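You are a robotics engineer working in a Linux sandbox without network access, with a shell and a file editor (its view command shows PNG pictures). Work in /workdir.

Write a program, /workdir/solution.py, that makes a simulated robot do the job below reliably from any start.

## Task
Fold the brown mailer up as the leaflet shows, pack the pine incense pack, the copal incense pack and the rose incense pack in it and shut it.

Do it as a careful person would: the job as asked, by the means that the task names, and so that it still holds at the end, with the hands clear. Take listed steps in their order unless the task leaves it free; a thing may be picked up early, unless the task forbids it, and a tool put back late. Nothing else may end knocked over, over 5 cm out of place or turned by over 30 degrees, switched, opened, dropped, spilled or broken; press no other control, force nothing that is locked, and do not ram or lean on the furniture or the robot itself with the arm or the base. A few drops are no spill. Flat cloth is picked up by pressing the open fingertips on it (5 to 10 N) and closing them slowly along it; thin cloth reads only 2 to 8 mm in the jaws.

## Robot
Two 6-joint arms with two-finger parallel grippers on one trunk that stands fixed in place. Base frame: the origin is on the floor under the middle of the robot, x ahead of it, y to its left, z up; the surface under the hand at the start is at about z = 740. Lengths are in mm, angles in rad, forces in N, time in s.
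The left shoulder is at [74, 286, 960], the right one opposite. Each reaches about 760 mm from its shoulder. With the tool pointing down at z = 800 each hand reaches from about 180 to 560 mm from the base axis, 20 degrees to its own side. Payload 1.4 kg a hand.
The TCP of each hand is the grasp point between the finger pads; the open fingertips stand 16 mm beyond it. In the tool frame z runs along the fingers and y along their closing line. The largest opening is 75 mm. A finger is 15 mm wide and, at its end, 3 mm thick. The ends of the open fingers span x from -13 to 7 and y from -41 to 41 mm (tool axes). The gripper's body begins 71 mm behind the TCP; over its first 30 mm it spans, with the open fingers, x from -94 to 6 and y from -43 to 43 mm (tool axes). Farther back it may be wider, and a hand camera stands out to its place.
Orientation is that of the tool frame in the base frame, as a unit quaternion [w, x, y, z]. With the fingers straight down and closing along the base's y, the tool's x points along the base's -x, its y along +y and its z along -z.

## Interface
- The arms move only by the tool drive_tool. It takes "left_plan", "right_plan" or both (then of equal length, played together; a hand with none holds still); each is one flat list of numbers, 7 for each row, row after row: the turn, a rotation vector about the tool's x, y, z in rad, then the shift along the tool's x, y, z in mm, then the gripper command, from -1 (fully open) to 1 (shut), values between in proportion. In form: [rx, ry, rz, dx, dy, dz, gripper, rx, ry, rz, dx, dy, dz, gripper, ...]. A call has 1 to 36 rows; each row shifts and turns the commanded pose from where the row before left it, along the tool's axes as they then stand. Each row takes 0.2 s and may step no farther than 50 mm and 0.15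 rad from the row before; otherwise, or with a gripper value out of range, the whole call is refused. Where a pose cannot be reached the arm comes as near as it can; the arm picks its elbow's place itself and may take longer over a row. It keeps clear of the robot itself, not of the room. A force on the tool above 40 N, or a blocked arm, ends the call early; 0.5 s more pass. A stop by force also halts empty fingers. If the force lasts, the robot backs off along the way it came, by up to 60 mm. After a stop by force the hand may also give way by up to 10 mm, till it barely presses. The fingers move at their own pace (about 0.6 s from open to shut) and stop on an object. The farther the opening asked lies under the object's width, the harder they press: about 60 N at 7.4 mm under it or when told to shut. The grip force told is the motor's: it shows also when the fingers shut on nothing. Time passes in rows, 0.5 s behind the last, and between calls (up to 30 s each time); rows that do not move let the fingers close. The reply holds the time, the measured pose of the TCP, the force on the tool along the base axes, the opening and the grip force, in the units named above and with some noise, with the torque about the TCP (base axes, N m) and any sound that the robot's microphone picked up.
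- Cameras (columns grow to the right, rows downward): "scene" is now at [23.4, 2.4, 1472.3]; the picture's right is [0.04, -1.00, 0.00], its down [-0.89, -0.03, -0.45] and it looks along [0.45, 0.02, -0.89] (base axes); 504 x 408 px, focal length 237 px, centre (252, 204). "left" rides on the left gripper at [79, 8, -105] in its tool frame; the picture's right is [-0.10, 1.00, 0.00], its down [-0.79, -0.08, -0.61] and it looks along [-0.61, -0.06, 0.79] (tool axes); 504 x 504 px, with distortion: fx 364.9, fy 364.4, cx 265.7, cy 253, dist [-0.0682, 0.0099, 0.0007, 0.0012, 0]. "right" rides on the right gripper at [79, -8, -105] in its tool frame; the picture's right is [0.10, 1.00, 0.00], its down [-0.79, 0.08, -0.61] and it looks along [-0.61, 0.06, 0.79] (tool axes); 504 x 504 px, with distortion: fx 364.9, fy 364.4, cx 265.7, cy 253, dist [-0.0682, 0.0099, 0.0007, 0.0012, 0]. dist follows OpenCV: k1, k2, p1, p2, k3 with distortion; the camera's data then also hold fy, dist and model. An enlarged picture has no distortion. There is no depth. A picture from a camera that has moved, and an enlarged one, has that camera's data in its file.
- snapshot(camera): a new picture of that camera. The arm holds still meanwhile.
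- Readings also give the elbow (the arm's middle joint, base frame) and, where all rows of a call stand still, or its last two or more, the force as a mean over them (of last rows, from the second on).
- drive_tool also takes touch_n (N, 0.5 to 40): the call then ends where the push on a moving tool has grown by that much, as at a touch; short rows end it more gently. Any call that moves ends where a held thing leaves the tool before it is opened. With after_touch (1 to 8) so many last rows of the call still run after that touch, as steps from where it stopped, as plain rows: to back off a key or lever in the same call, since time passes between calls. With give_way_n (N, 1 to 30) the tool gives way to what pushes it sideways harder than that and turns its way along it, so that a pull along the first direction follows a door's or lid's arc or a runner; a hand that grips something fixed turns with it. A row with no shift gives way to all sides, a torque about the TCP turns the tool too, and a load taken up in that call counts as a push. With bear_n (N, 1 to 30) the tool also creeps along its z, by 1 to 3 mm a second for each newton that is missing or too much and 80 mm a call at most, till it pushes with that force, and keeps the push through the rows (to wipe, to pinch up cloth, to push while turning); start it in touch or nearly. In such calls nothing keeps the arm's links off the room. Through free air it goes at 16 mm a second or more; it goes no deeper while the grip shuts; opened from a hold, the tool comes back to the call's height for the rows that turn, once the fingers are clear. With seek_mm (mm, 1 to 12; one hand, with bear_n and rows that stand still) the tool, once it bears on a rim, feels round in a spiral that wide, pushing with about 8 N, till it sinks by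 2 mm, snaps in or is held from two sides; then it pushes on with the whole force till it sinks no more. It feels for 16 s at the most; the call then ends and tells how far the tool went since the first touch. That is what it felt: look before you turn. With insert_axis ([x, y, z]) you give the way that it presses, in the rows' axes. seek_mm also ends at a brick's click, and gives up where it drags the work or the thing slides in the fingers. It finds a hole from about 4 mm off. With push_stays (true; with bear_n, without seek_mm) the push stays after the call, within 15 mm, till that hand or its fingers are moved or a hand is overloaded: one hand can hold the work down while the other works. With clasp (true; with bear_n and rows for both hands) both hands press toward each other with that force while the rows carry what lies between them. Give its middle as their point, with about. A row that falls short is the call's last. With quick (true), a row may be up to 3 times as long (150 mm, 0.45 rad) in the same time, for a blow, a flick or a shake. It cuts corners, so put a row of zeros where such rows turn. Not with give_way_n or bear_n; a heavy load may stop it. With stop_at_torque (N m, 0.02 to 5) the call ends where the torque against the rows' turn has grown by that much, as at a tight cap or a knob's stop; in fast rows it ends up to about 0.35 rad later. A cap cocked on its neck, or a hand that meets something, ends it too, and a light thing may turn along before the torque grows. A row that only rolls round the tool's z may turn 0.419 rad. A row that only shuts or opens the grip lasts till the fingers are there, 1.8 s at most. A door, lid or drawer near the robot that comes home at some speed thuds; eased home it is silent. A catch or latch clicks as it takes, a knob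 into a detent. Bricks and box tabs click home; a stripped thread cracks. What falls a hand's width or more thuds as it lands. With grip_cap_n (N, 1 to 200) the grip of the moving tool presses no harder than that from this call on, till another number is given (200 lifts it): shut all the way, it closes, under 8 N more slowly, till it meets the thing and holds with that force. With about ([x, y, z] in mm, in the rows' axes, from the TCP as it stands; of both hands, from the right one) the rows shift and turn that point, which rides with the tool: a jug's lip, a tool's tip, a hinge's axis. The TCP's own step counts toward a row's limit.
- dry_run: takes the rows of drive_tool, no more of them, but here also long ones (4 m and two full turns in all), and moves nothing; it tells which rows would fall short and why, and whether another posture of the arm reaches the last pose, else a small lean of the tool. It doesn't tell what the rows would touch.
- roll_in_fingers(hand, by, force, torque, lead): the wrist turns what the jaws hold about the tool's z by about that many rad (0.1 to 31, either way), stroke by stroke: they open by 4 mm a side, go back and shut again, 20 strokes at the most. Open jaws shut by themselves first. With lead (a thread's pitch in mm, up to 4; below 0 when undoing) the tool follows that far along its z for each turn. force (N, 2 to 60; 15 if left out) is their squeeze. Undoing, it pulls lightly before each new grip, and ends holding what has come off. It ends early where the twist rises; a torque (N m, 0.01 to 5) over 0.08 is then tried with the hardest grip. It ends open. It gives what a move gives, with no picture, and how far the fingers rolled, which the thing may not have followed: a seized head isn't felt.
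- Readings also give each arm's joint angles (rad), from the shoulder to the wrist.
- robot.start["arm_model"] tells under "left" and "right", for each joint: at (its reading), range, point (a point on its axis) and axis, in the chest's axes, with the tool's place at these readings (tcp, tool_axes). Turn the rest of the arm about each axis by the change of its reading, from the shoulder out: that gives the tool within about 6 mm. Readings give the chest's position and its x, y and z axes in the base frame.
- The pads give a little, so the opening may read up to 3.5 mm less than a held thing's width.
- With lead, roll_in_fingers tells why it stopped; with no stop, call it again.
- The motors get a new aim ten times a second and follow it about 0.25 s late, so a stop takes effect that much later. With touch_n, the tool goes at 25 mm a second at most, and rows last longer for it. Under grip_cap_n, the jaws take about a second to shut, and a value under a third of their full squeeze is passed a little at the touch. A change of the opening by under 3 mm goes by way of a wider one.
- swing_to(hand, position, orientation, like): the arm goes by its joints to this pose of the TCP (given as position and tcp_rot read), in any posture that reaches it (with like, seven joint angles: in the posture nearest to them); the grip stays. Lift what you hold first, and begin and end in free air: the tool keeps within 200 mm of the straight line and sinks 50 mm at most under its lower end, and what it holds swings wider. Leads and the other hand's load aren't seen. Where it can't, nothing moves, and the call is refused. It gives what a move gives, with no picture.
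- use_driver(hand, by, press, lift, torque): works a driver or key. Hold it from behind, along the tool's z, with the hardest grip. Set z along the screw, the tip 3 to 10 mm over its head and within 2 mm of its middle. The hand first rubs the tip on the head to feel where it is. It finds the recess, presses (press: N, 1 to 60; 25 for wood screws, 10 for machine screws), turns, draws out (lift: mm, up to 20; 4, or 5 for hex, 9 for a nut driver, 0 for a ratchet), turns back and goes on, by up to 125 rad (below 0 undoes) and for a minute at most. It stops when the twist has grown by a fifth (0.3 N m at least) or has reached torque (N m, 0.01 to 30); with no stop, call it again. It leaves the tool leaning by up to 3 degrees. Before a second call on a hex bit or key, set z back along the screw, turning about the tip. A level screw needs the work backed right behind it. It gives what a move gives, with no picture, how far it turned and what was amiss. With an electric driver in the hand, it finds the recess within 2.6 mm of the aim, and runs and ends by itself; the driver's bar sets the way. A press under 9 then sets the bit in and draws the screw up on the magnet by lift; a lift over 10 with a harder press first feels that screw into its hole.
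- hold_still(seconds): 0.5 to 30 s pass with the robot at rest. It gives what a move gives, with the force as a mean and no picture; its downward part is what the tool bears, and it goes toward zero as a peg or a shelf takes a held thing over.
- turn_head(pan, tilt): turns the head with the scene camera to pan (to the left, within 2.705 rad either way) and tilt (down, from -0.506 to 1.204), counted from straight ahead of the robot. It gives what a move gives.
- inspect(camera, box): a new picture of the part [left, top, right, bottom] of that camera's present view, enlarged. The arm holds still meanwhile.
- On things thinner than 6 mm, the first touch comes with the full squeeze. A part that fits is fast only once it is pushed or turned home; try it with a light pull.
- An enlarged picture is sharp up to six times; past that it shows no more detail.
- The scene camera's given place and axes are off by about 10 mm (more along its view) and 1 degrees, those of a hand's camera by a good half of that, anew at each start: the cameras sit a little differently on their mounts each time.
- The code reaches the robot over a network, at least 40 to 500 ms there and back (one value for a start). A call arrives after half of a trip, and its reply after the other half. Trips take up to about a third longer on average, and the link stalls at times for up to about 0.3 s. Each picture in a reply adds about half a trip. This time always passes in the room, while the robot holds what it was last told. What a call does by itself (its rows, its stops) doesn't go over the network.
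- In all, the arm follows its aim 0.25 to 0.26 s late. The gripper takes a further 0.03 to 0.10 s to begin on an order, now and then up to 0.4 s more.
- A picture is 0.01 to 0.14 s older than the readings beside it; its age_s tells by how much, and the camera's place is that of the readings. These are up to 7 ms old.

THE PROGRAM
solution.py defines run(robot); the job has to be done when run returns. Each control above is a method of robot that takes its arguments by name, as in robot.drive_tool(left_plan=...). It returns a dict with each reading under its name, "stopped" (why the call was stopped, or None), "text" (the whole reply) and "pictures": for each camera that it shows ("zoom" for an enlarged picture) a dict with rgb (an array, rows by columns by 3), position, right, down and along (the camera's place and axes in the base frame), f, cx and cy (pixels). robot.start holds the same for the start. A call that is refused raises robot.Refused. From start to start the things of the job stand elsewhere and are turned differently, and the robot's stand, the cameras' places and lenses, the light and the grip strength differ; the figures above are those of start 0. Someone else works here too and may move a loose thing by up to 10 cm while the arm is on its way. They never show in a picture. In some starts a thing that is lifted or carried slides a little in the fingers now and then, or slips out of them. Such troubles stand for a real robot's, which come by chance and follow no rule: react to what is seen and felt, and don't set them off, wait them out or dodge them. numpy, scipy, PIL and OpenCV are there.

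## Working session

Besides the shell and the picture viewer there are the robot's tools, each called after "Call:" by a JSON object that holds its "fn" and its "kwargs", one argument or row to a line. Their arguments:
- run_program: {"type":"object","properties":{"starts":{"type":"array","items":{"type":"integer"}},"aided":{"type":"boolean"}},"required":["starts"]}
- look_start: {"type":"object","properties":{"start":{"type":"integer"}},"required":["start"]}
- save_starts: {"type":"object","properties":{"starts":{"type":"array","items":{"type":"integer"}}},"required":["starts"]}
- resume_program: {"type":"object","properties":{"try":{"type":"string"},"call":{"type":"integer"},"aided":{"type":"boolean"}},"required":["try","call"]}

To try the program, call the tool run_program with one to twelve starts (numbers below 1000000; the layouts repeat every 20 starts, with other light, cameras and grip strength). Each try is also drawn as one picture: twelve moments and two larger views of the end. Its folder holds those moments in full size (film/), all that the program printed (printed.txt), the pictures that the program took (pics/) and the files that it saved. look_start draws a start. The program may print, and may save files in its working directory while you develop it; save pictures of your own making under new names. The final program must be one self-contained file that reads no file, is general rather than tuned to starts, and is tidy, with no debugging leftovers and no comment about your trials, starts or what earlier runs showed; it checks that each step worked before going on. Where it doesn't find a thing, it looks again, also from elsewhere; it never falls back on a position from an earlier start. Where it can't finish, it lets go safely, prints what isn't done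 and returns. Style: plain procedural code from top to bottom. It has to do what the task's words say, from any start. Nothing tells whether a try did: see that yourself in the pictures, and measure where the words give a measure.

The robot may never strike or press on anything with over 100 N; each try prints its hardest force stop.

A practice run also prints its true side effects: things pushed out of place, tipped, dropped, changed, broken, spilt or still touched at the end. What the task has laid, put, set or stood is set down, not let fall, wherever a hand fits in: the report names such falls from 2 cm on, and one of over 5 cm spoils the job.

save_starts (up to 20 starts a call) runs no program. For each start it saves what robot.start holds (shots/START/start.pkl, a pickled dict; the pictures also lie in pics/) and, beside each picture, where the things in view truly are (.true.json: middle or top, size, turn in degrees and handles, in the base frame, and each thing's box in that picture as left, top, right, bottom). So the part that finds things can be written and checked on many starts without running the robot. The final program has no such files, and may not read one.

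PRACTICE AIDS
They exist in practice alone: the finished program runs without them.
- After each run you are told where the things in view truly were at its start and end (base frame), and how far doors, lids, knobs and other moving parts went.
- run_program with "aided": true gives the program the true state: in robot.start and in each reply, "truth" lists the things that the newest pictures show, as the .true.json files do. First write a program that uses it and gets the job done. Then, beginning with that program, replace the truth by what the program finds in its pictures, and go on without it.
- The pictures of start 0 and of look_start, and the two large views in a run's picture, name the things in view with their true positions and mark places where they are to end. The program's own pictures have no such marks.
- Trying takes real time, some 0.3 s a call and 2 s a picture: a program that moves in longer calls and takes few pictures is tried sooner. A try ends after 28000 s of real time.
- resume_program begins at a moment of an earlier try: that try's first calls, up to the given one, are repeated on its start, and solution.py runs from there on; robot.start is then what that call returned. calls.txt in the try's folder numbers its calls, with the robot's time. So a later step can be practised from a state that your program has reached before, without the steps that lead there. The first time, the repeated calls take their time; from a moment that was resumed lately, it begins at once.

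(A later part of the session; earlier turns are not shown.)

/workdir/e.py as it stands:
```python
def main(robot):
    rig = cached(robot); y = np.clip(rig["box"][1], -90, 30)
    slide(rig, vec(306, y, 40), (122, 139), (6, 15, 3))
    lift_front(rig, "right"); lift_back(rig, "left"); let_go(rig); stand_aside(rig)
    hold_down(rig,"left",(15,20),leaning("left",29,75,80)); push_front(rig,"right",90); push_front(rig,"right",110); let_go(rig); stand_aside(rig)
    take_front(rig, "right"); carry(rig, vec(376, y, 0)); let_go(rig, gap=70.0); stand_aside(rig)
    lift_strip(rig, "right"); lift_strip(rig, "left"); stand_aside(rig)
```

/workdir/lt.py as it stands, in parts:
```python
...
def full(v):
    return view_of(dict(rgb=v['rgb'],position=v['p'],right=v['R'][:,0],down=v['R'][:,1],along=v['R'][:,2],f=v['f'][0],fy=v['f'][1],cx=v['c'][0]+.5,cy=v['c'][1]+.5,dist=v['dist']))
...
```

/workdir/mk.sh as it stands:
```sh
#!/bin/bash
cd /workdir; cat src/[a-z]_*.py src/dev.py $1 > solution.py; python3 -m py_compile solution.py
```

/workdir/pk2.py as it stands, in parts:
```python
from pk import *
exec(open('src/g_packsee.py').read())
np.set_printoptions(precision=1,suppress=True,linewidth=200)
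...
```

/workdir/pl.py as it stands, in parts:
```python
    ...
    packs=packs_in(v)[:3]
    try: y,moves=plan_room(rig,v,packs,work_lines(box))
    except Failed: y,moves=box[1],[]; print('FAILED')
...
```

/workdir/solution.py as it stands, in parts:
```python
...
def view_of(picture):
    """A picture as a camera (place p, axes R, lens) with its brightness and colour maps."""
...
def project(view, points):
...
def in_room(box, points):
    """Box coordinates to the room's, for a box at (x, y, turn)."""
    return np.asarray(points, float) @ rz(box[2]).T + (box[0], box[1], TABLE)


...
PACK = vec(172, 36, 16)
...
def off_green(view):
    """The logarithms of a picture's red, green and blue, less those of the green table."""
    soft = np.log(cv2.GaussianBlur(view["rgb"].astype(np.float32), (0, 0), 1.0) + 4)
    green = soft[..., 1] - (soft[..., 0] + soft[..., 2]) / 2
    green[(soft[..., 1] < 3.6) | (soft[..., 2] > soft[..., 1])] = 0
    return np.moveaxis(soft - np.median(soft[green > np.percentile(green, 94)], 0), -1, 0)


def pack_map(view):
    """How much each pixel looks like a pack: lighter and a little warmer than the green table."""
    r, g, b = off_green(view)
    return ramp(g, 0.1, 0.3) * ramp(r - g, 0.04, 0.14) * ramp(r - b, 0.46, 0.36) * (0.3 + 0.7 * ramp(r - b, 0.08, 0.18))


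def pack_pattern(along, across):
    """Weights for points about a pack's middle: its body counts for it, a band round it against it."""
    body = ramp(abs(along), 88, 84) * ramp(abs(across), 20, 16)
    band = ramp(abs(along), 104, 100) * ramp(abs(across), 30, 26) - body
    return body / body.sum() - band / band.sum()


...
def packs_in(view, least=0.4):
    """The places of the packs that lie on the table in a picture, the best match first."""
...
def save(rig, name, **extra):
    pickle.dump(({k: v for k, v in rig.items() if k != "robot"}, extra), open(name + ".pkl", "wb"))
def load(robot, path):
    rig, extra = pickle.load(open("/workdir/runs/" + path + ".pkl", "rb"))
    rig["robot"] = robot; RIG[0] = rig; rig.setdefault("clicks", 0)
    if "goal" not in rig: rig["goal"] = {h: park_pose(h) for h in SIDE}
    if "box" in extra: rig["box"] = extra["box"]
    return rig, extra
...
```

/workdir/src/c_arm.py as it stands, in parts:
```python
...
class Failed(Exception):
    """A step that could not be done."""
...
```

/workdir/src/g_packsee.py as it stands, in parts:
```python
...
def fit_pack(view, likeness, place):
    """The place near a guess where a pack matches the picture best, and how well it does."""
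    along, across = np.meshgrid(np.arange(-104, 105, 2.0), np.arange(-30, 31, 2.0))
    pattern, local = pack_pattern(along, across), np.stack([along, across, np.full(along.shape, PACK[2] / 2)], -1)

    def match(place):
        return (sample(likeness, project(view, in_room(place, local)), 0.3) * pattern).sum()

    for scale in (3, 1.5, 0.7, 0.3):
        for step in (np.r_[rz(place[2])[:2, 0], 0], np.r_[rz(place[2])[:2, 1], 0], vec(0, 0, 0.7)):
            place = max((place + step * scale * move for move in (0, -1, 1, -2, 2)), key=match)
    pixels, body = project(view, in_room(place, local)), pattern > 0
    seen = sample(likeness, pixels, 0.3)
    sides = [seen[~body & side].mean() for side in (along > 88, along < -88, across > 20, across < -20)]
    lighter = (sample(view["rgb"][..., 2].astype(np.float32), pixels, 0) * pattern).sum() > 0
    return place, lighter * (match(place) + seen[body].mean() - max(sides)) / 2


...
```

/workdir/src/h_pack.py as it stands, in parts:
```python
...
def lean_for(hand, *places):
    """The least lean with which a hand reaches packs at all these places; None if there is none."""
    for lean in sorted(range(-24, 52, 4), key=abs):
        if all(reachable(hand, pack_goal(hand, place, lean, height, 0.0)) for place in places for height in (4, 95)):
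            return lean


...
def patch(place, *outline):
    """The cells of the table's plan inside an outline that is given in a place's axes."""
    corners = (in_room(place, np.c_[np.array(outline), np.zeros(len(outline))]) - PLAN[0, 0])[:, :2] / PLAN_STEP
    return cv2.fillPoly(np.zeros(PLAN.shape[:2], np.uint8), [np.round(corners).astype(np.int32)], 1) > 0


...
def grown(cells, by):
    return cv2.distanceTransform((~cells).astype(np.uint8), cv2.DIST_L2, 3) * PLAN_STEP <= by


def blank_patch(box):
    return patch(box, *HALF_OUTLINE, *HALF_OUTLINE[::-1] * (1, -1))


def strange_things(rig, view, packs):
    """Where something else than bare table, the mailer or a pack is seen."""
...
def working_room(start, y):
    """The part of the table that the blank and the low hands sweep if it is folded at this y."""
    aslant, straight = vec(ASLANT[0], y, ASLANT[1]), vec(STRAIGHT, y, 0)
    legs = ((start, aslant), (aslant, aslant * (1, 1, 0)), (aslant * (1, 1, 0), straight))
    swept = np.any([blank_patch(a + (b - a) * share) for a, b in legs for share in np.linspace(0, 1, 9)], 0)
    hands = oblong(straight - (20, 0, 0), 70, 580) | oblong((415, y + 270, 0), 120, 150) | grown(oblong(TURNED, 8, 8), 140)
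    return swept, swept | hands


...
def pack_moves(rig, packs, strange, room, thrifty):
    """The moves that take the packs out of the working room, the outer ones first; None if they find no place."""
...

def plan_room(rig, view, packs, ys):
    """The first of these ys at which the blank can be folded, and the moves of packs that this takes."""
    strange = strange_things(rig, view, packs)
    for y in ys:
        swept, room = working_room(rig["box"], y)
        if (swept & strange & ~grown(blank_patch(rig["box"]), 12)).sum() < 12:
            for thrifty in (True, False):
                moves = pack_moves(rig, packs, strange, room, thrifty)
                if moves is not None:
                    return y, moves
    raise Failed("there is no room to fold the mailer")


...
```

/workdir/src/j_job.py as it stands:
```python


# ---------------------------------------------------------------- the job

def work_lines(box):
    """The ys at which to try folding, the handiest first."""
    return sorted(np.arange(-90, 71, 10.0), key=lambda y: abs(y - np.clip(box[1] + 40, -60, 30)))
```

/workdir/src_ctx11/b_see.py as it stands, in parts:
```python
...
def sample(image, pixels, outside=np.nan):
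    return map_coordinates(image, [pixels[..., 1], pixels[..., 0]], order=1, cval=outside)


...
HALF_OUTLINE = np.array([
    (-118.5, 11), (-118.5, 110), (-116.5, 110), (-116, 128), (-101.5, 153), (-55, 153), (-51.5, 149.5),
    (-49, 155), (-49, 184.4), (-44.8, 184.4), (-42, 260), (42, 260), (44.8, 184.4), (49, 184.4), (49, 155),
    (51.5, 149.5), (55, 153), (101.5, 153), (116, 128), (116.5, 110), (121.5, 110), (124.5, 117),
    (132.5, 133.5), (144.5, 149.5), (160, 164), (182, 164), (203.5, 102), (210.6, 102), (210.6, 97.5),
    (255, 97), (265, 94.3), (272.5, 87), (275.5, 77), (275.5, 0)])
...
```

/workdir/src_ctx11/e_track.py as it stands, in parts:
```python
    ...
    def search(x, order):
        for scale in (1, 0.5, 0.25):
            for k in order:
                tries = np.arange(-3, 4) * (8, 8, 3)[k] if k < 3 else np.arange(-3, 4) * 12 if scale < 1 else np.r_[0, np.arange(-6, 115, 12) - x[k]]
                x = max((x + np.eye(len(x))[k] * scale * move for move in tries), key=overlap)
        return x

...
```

View /workdir/pics/a.png

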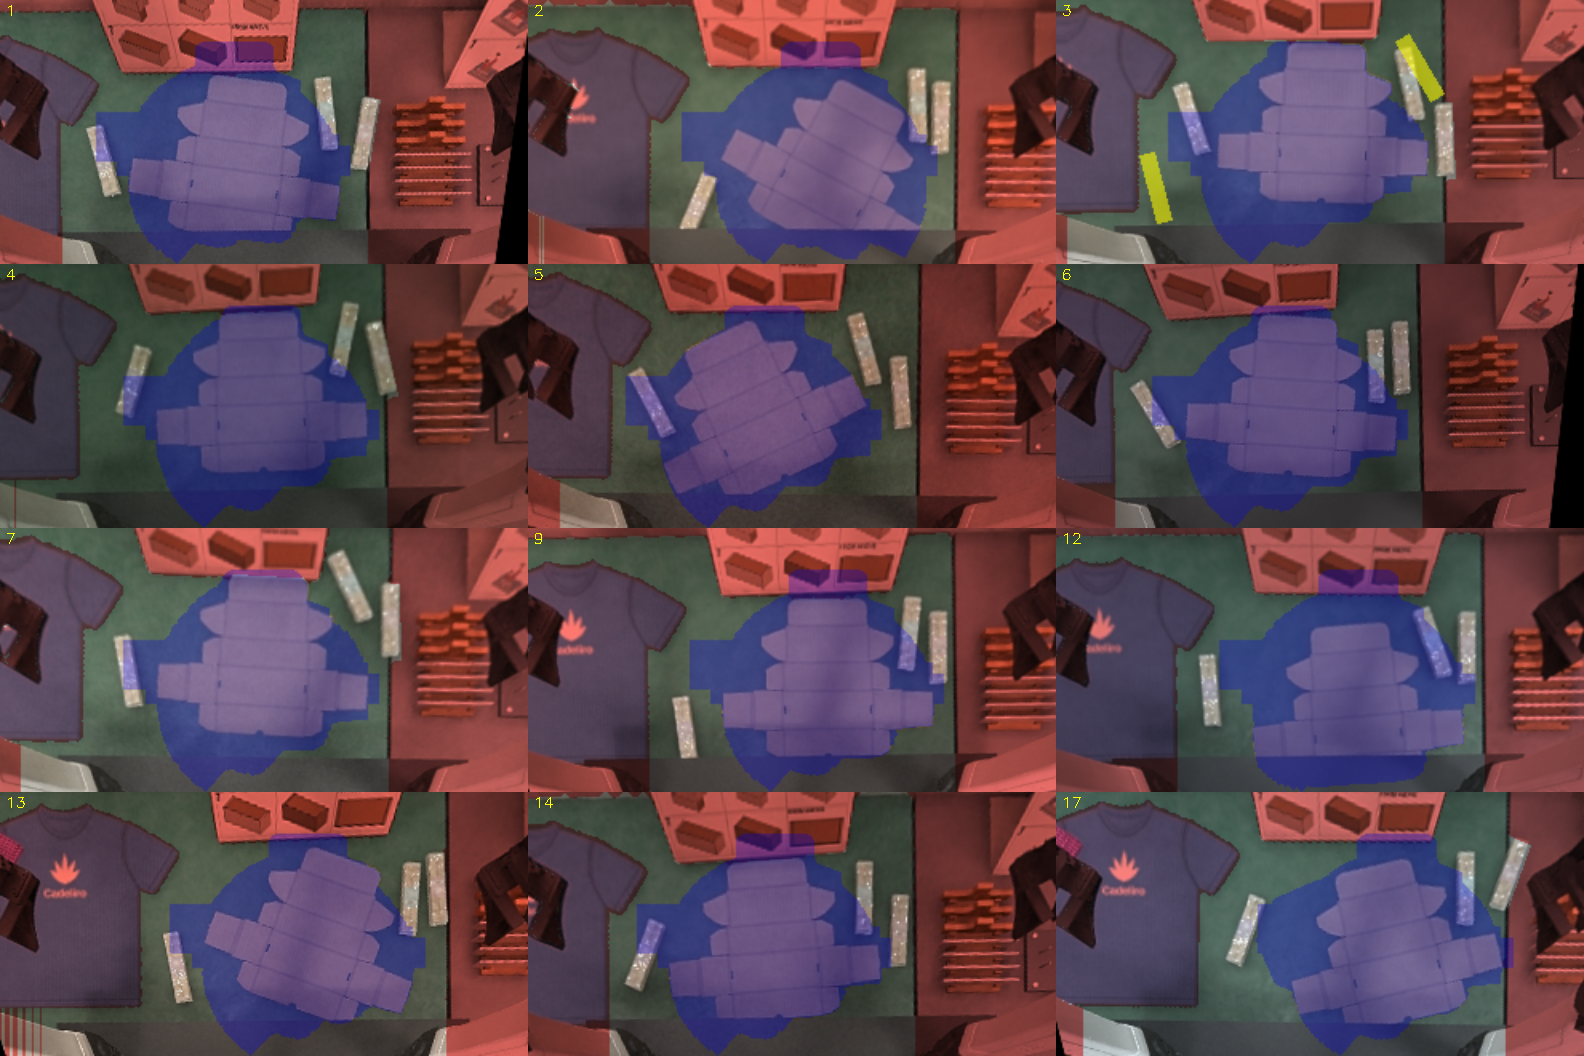

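```bash
cd /workdir && cat > ed.py <<'EOF'
def sub(f, a, b, n=1):
    f='/workdir/src/'+f; s=open(f).read(); assert a in s, (f,a); open(f,'w').write(s.replace(a,b,n))
def fn(f, name, new):
    """replace top-level function"""
    import re
    f='/workdir/src/'+f; s=open(f).read(); m=re.search(r'^def %s\(.*?(?=^\S|\Z)' % name, s[:], re.S|re.M)
    i=re.search(r'^def %s\(' % name, s, re.M).start(); m=re.search(r'\n\n\n(?=\S)|\n*\Z', s[i:]); j=i+m.start()
    open(f,'w').write(s[:i]+new.strip('\n')+s[j:] if new.strip() else s[:i]+s[j:].lstrip('\n'))
EOF
python3 - <<'EOF'
from ed import *
sub('g_packsee.py','''    seen = sample(likeness, pixels, 0.3)
    sides = [seen[~body & side].mean() for side in (along > 88, along < -88, across > 20, across < -20)]
    lighter = (sample(view["rgb"][..., 2].astype(np.float32), pixels, 0) * pattern).sum() > 0
    return place, lighter * (match(place) + seen[body].mean() - max(sides)) / 2
''','''    seen, pale = sample(likeness, pixels, 0.3), sample(view["rgb"].min(-1).astype(np.float32), pixels, 0)
    sides = [~body & side for side in (along > 88, along < -88, across > 20, across < -20)]
    if max(pale[side].mean() for side in sides) > 1.05 * pale[body].mean():
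        return place, 0.0
    return place, (match(place) + seen[body].mean() - max(seen[side].mean() for side in sides)) / 2
''')
fn('h_pack.py','blank_patch','''
def blank_patch(box, up_to=300):
    half = HALF_OUTLINE[HALF_OUTLINE[:, 0] < up_to]
    return patch(box, *half, *half[::-1] * (1, -1))
''')
sub('h_pack.py','''    legs = ((start, aslant), (aslant, aslant * (1, 1, 0)), (aslant * (1, 1, 0), straight))
    swept = np.any([blank_patch(a + (b - a) * share) for a, b in legs for share in np.linspace(0, 1, 9)], 0)''','''    legs = ((start, aslant, 300), (aslant, aslant * (1, 1, 0), 120), (aslant * (1, 1, 0), straight, 120))
    swept = np.any([blank_patch(a + (b - a) * share, up_to) for a, b, up_to in legs for share in np.linspace(0, 1, 9)], 0)''')
fn('h_pack.py','plan_room','''
def plan_room(rig, view, packs):
    """The handiest y at which the blank can be folded, and the moves of packs that this takes."""
    strange, plans = strange_things(rig, view, packs), []
    for y in np.arange(-90, 71, 10.0):
        swept, room = working_room(rig["box"], y)
        trouble = 0.25 * abs(y - np.clip(rig["box"][1] + 20, -40, 20)) + (swept & strange & ~grown(blank_patch(rig["box"]), 12)).sum()
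        for thrifty in (True, False):
            moves = pack_moves(rig, packs, strange, room, thrifty)
            if moves is not None:
                plans.append((trouble + sum(8 + 3 * max(abs(lean_for(hand, spot)) - 12, 0) for hand, _, spot in moves), y, moves))
    if not plans:
        raise Failed("there is no room to fold the mailer")
    return min(plans, key=lambda plan: plan[0])[1:]
''')
EOF
sed -i 's/,work_lines(box))/)/' pl.py; : > src/j_job.py; ./mk.sh e.py; python3 pl.py | cut -c1-260
```

```text
   packs [ 418.3 -251.3  -10. ] 0.82 [352.4 394.6  15.2] 0.75 [ 469.4 -155.2    6.4] 0.69 [588.3  16.  -90.8] 0.47 [589.8 216.3 -89.5] 0.30 [179.8 608.1  69. ] 0.28
1 [284.4  72.   -7.7] y 60 [('r', array([ 564., -212.,   30.]), 12, 12), ('l', array([292., 460.,  15.]), 0, 0), ('r', array([ 524., -164.,   30.]), 8, 8)] 3.3s
   packs [ 458.6 -370.4   -1. ] 0.75 [ 488.  -312.7    1.6] 0.59 [248.  228.4 -24.4] 0.46 [626.1 141.2  70. ] 0.38 [ 600.  -129.3  -91.8] 0.33 [ 474.3 -343.8  -31.3] 0.34
2 [273.8 -74.5 -27.9] y 0 [('l', array([248., 304.,  15.]), -12, -12)] 2.8s
   packs [ 405.1 -310.2    1.9] 0.67 [457.  315.2  18.7] 0.63 [ 542.4 -223.5   12.4] 0.62 [667.6 -53.1 -89.7] 0.42
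3 [370.8  -9.3  -2.1] y 70 [('l', array([576., 320., -30.]), 16, 16)] 4.9s
   packs [ 516.8 -290.7   11.3] 0.61 [ 564.6 -200.8  -11.3] 0.63 [459.2 318.7 -16.6] 0.57 [662.  -46.2 -87.6] 0.50
4 [357.6   3.3   2.1] y 20 [('l', array([292., 412.,  15.]), 0, 0), ('r', array([ 556., -212.,   30.]), 16, 12)] 4.3s
   packs [ 432.6 -271.1    4.2] 0.84 [ 539.2 -180.2   16.1] 0.63 [406.5 343.6  27.7] 0.62 [649.1 -29.2 -90. ] 0.40 [199.8 597.2  68.4] 0.31 [672.2 241.5  69.6] 0.38
5 [329.2  65.7  25.2] y 20 [('r', array([ 556., -256.,   30.]), 12, 12), ('l', array([292., 400.,  15.]), 0, 0), ('r', array([ 544., -192.,   30.]), 12, 12)] 3.4s
   packs [ 519.2 -202.5    2.3] 0.89 [ 497.9 -140.     1.6] 0.69 [377.  404.6  31.3] 0.69 [649.1  45.9 -86.5] 0.45 [642.8 145.1 -86.8] 0.27
6 [348.7  69.9  -3.7] y 60 [('l', array([292., 464.,  15.]), 0, 0), ('r', array([ 548., -204.,   15.]), 12, 12), ('r', array([ 580., -128.,   30.]), 20, 20)] 3.3s
   packs [ 522.5 -315.3    0.5] 0.75 [638.3 -50.4 -91.6] 0.53 [395.6 332.7  10. ] 0.63 [ 604.7 -215.7   25.2] 0.62 [642.8  49.1  85.8] 0.34 [676.5 226.2  67.7] 0.34
7 [359.5   1.6  -3.3] y 20 [('l', array([292., 404.,  15.]), 0, 0)] 2.9s
   packs [ 454.9 -364.8    0.3] 0.86 [261.5 262.3   8.2] 0.67 [ 489.5 -292.5   -5. ] 0.67 [ 608.4 -164.7  -89. ] 0.43 [626.  111.3  68.7] 0.41 [605.7 -63.1 -88.3] 0.26 [ 473.4 -324.7  -39. ] 0.30
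9 [302.1 -91.9   0.4] y -50 [('r', array([ 580., -320.,    0.]), 16, 16)] 3.2s
   packs [ 454.9 -367.2    0. ] 0.82 [349.4 269.2   4.5] 0.77 [ 467.4 -281.    20. ] 0.64 [ 601.4 -180.   -92.1] 0.47 [627.8  98.8  66.6] 0.39
12 [238.3 -97.6   4.9] y -50 [('l', array([292., 312.,  15.]), 0, 0), ('r', array([ 548., -364.,   15.]), 8, 8), ('r', array([ 512., -308.,   30.]), 0, 0)] 3.7s
   packs [ 508.8 -430.2    2.4] 0.84 [315.6 210.4  11.3] 0.64 [ 485.9 -362.6   -2.7] 0.65 [ 724.9 -668.6   -4.1] 0.44 [ 656.  -224.7  -89.4] 0.43 [671.   46.   67.9] 0.42
13 [ 330.5 -112.3  -19.8] y -40 [('l', array([232., 260.,  15.]), -16, -16), ('r', array([ 552., -360.,   15.]), 12, 12)] 2.1s
   packs [ 407.3 -267.2   -2.3] 0.77 [ 489.1 -180.4   -0.3] 0.63 [346.5 359.1 -20.2] 0.50
14 [309.2  40.4   4.9] y 20 [('l', array([304., 412.,  15.]), 0, 0), ('r', array([ 556., -260.,   15.]), 12, 12), ('r', array([ 544., -196.,   30.]), 12, 12)] 3.1s
   packs [ 545.2 -471.   -20. ] 0.64 [408.4 181.  -20. ] 0.72 [ 512.4 -363.6   -0.2] 0.67 [ 644.  -195.2  -91.3] 0.51 [673.2  83.6  65.2] 0.41 [645.8 -95.  -90.8] 0.27 [ 301.8 -618.   -92.6] 0.32
17 [ 301.8 -194.    13.2] y -60 [('l', array([252., 264.,   0.]), -12, -12), ('r', array([ 576., -372.,   30.]), 16, 16)] 2.4s
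```

View /workdir/pics/a.png

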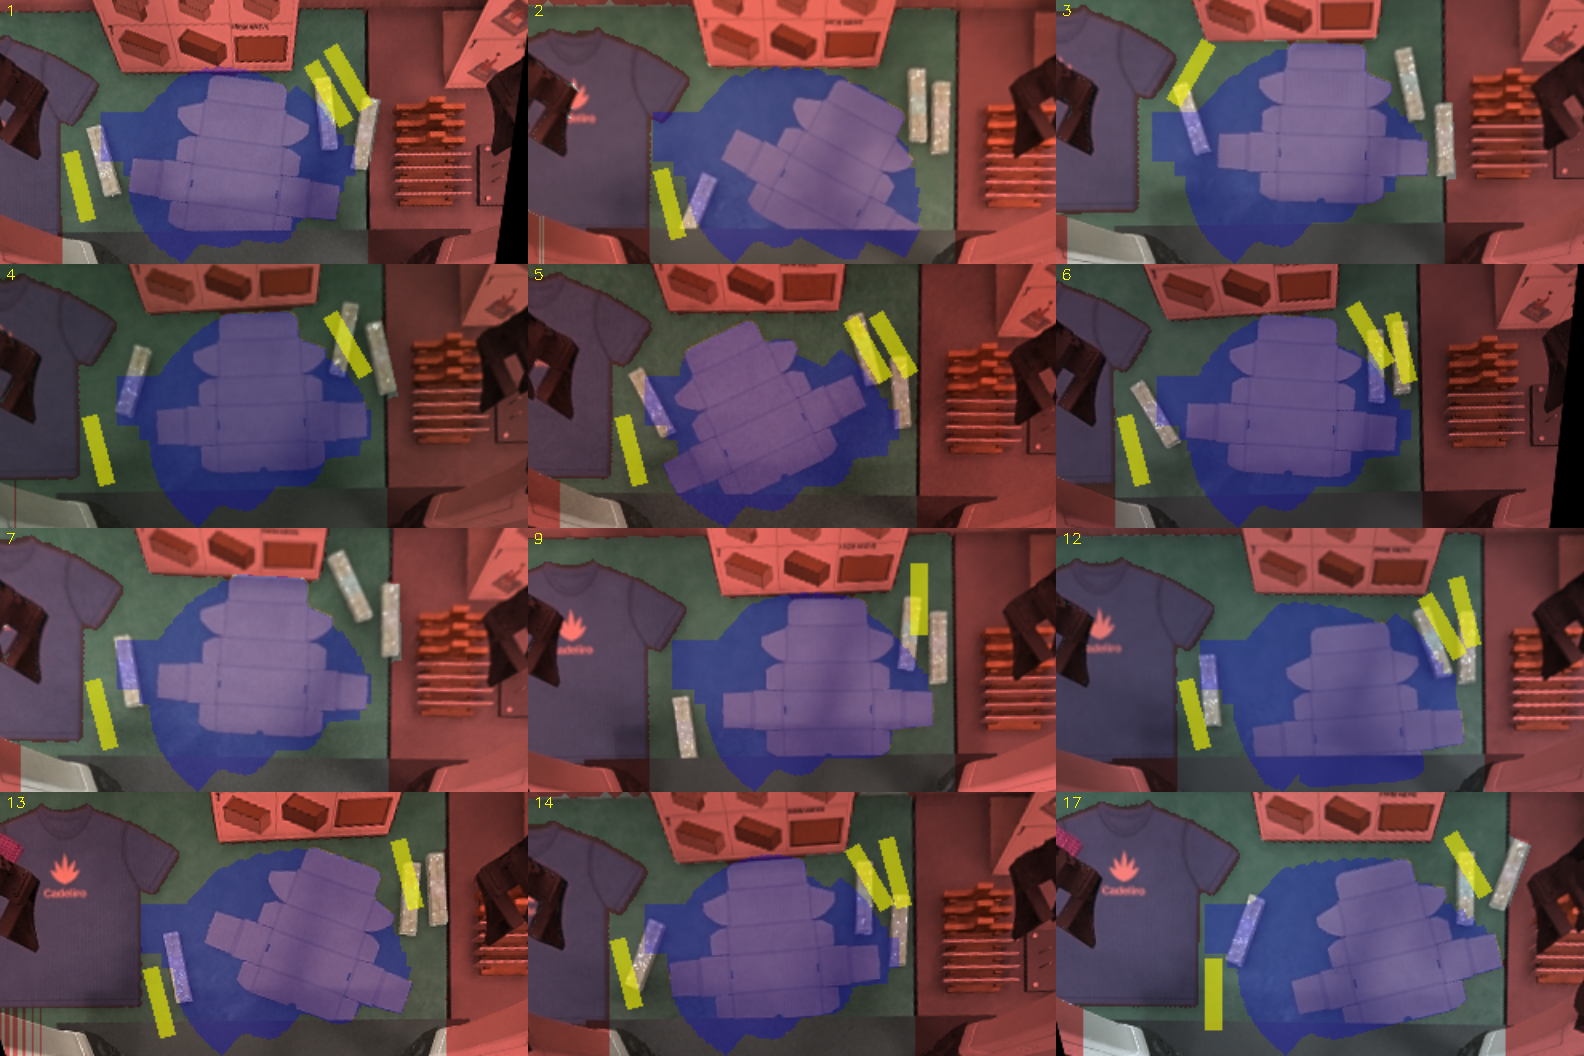

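```bash
cd /workdir && cat > t6.py <<'EOF'
import runpy,pickle,time,sys,numpy as np,cv2,json
from PIL import Image
G=runpy.run_path('solution.py'); g=G['run'].__globals__; globals().update({k:v for k,v in g.items() if not k.startswith('__')})
g['DEBUG']=lambda *a:None
def loadpic(f):
    d=json.load(open(f[:-4]+'.json')); d['rgb']=np.array(Image.open(f).convert('RGB')); return d
along, across = np.meshgrid(np.arange(-104, 105, 2.0), np.arange(-30, 31, 2.0))
pattern, local = pack_pattern(along, across), np.stack([along, across, np.full(along.shape, PACK[2] / 2)], -1); body=pattern>0
np.set_printoptions(precision=2)
for s in (1,2,3,4,5,6,7,9,12,13,14,17):
    v=view_of(loadpic(f'runs/031_start{s}/pics/002_scene.png')); o=''
    r,gg,b=off_green(v)
    for p in packs_in(v,0.33):
        px=project(v,in_room(p,local)); pale=sample(v['rgb'].min(-1).astype(np.float32),px,0)
        sides=[~body & side for side in (along > 88, along < -88, across > 20, across < -20)]
        o+=' [%.0f %.0f r%.2f g%.2f]'%(p[0],p[1],max(pale[k].mean() for k in sides)/pale[body].mean(),sample(gg,px)[body].mean())
    print(s,o)
EOF
python3 t6.py
```

```text
1  [389 403 r0.61 g0.61] [455 -263 r0.78 g0.55] [514 -165 r0.61 g0.58] [639 11 r0.68 g0.53]
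2  [450 -364 r0.52 g0.49] [479 -307 r0.47 g0.49] [244 225 r0.62 g0.44] [615 139 r0.97 g0.44] [464 -338 r0.89 g0.30] [588 -127 r0.63 g0.40]
3  [401 -286 r0.67 g0.53] [536 -201 r0.49 g0.53] [452 331 r0.51 g0.62] [660 -32 r0.65 g0.53]
4  [560 -196 r0.48 g0.59] [515 -284 r0.60 g0.58] [459 312 r0.56 g0.62] [656 -45 r0.61 g0.54]
5  [438 -266 r0.48 g0.56] [542 -176 r0.46 g0.58] [411 338 r0.49 g0.67] [648 -27 r0.60 g0.54] [669 239 r0.99 g0.49]
6  [549 -231 r0.50 g0.54] [401 390 r0.58 g0.68] [526 -166 r0.51 g0.60] [681 22 r0.68 g0.53]
7  [554 -318 r0.68 g0.48] [425 337 r0.58 g0.61] [638 -217 r0.52 g0.49] [672 -51 r0.70 g0.52]
9  [438 -367 r0.48 g0.53] [473 -295 r0.47 g0.55] [241 263 r0.54 g0.54] [590 -165 r0.69 g0.43] [606 109 r0.89 g0.57]
12  [435 -383 r0.51 g0.58] [331 251 r0.44 g0.60] [447 -296 r0.48 g0.58] [579 -195 r0.66 g0.38] [602 78 r0.85 g0.47]
13  [503 -452 r0.50 g0.54] [309 197 r0.53 g0.66] [480 -383 r0.51 g0.57] [650 -244 r0.60 g0.46] [663 28 r0.92 g0.51]
14  [397 -281 r0.48 g0.54] [476 -194 r0.46 g0.55] [336 337 r0.57 g0.64]
17  [427 195 r0.48 g0.59] [555 -437 r0.71 g0.48] [523 -333 r0.46 g0.52] [652 -171 r0.61 g0.44] [683 98 r0.85 g0.49]
```

```bash
cd /workdir && cat > t6.py <<'EOF'
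import runpy,pickle,time,sys,numpy as np,cv2,json
from PIL import Image
G=runpy.run_path('solution.py'); g=G['run'].__globals__; globals().update({k:v for k,v in g.items() if not k.startswith('__')})
def loadpic(f):
    d=json.load(open(f[:-4]+'.json')); d['rgb']=np.array(Image.open(f).convert('RGB')); return d
ims=[]
for s in (2,4,7,12,14,17):
    v=view_of(loadpic(f'runs/031_start{s}/pics/002_scene.png'))
    ims.append(np.hstack([v['rgb'][60:330],np.repeat(pack_map(v)[60:330,:,None]*255,3,2).astype(np.uint8)]))
Image.fromarray(np.vstack([np.hstack(ims[i:i+2]) for i in range(0,6,2)])).save('pics/a.png')
EOF
python3 t6.py
```

```text
(no output)
```

View /workdir/pics/a.png

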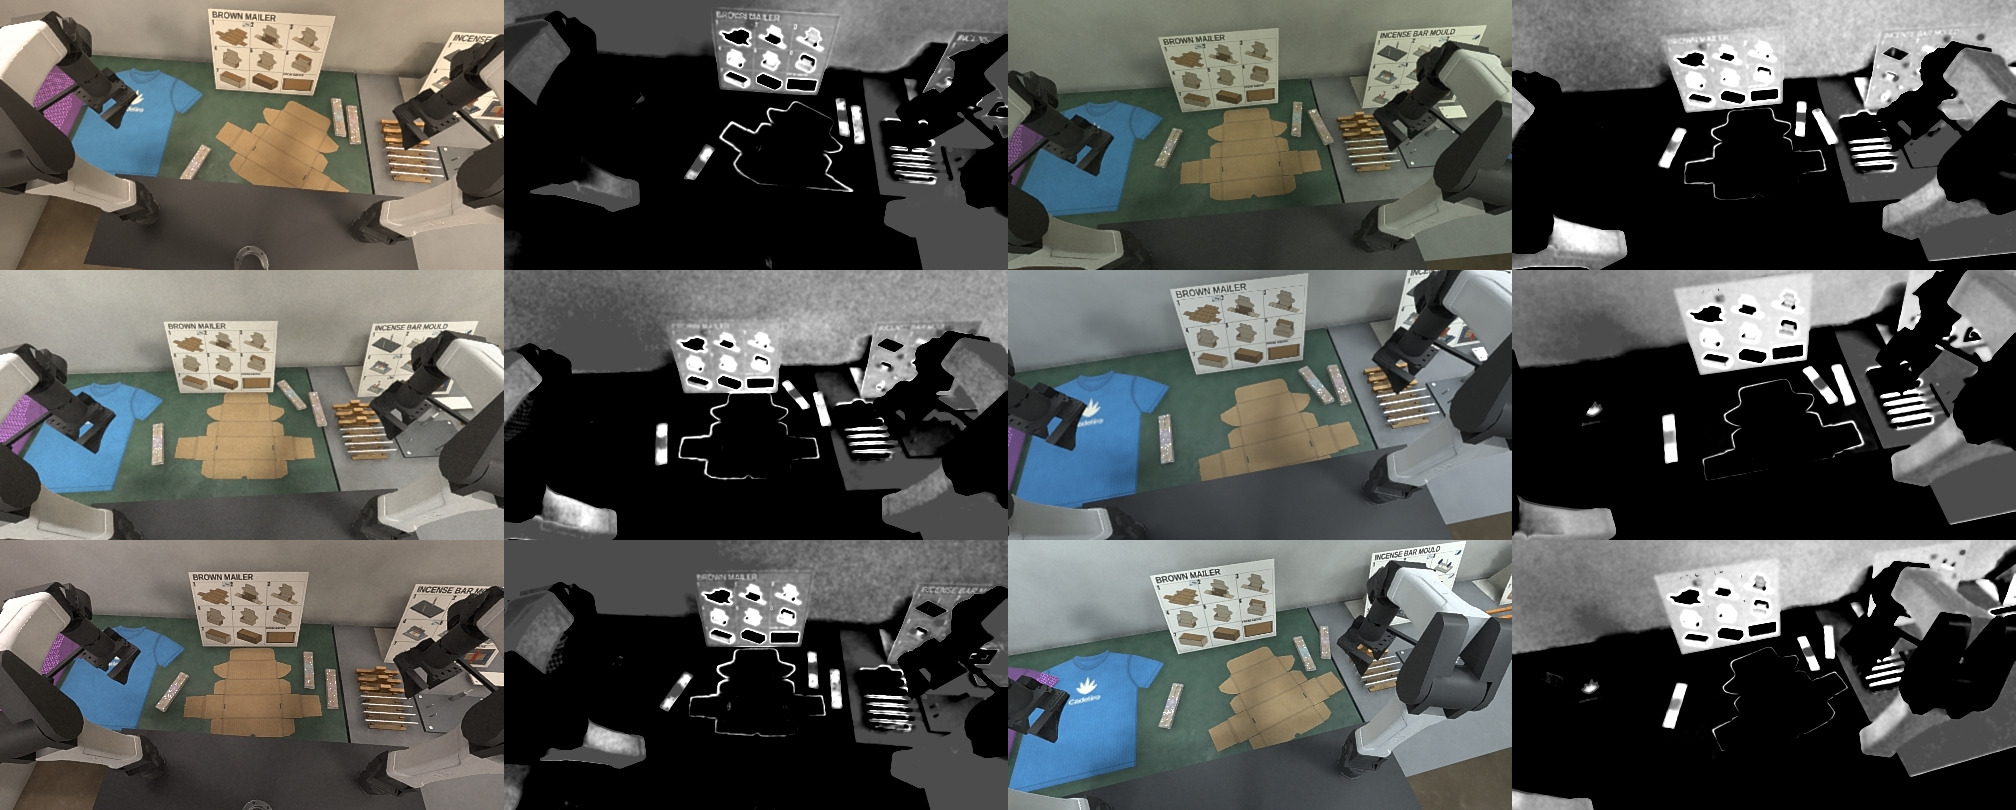

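```bash
cd /workdir && python3 - <<'EOF'
from ed import *
sub('g_packsee.py','''    if max(pale[side].mean() for side in sides) > 1.05 * pale[body].mean():
        return place, 0.0
''','''    beyond = sample(likeness, project(view, in_room(place, [[[(end * x, y, 8) for y in (-6, 0, 6)] for x in range(88, 136, 4)] for end in (-1, 1)])), 0)
    if max(pale[side].mean() for side in sides) > 0.92 * pale[body].mean() or beyond.max(2).min(1).max() > 0.42:
        return place, 0.0
''')
EOF
./mk.sh e.py; cat > t6.py <<'EOF'
import runpy,pickle,time,sys,numpy as np,cv2,json
G=runpy.run_path('solution.py'); g=G['run'].__globals__; globals().update({k:v for k,v in g.items() if not k.startswith('__')})
def loadpic(f):
    from PIL import Image
    d=json.load(open(f[:-4]+'.json')); d['rgb']=np.array(Image.open(f).convert('RGB')); return d
np.set_printoptions(precision=0)
for s in (1,2,3,4,5,6,7,9,12,13,14,17):
    packs_in(view_of(loadpic(f'runs/031_start{s}/pics/002_scene.png')))
EOF
python3 t6.py
```

```text
   packs [ 455. -263.  -10.] 0.62 [389. 403.  16.] 0.64 [ 514. -165.    7.] 0.55
   packs [ 450. -364.   -1.] 0.76 [ 479. -307.    2.] 0.61 [244. 225. -25.] 0.45 [ 464. -338.  -31.] 0.33
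   packs [ 401. -286.    2.] 0.70 [452. 331.  19.] 0.63 [ 536. -201.   12.] 0.64
   packs [ 515. -284.   11.] 0.65 [ 560. -196.  -12.] 0.68 [459. 312. -17.] 0.64
   packs [ 438. -266.    4.] 0.85 [ 542. -176.   16.] 0.66 [411. 338.  27.] 0.65
   packs [ 549. -231.    2.] 0.81 [401. 390.  31.] 0.65 [ 526. -166.    1.] 0.61
   packs [ 554. -318.    0.] 0.72 [425. 337.  10.] 0.61 [ 638. -217.   25.] 0.60
   packs [ 438. -367.    1.] 0.86 [241. 263.   8.] 0.66 [ 473. -295.   -5.] 0.68 [606. 109.  70.] 0.41 [ 456. -327.  -39.] 0.31
   packs [ 435. -383.    0.] 0.82 [331. 251.   4.] 0.79 [ 447. -296.   20.] 0.64 [602.  78.  68.] 0.39
   packs [ 503. -452.    2.] 0.81 [309. 197.  11.] 0.65 [ 480. -383.   -3.] 0.61 [663.  28.  68.] 0.42
   packs [ 397. -281.   -2.] 0.77 [ 476. -194.   -0.] 0.64 [336. 337. -21.] 0.52
   packs [ 555. -437.  -20.] 0.74 [427. 195. -20.] 0.74 [ 523. -333.   -0.] 0.73 [683.  98.  65.] 0.40
```

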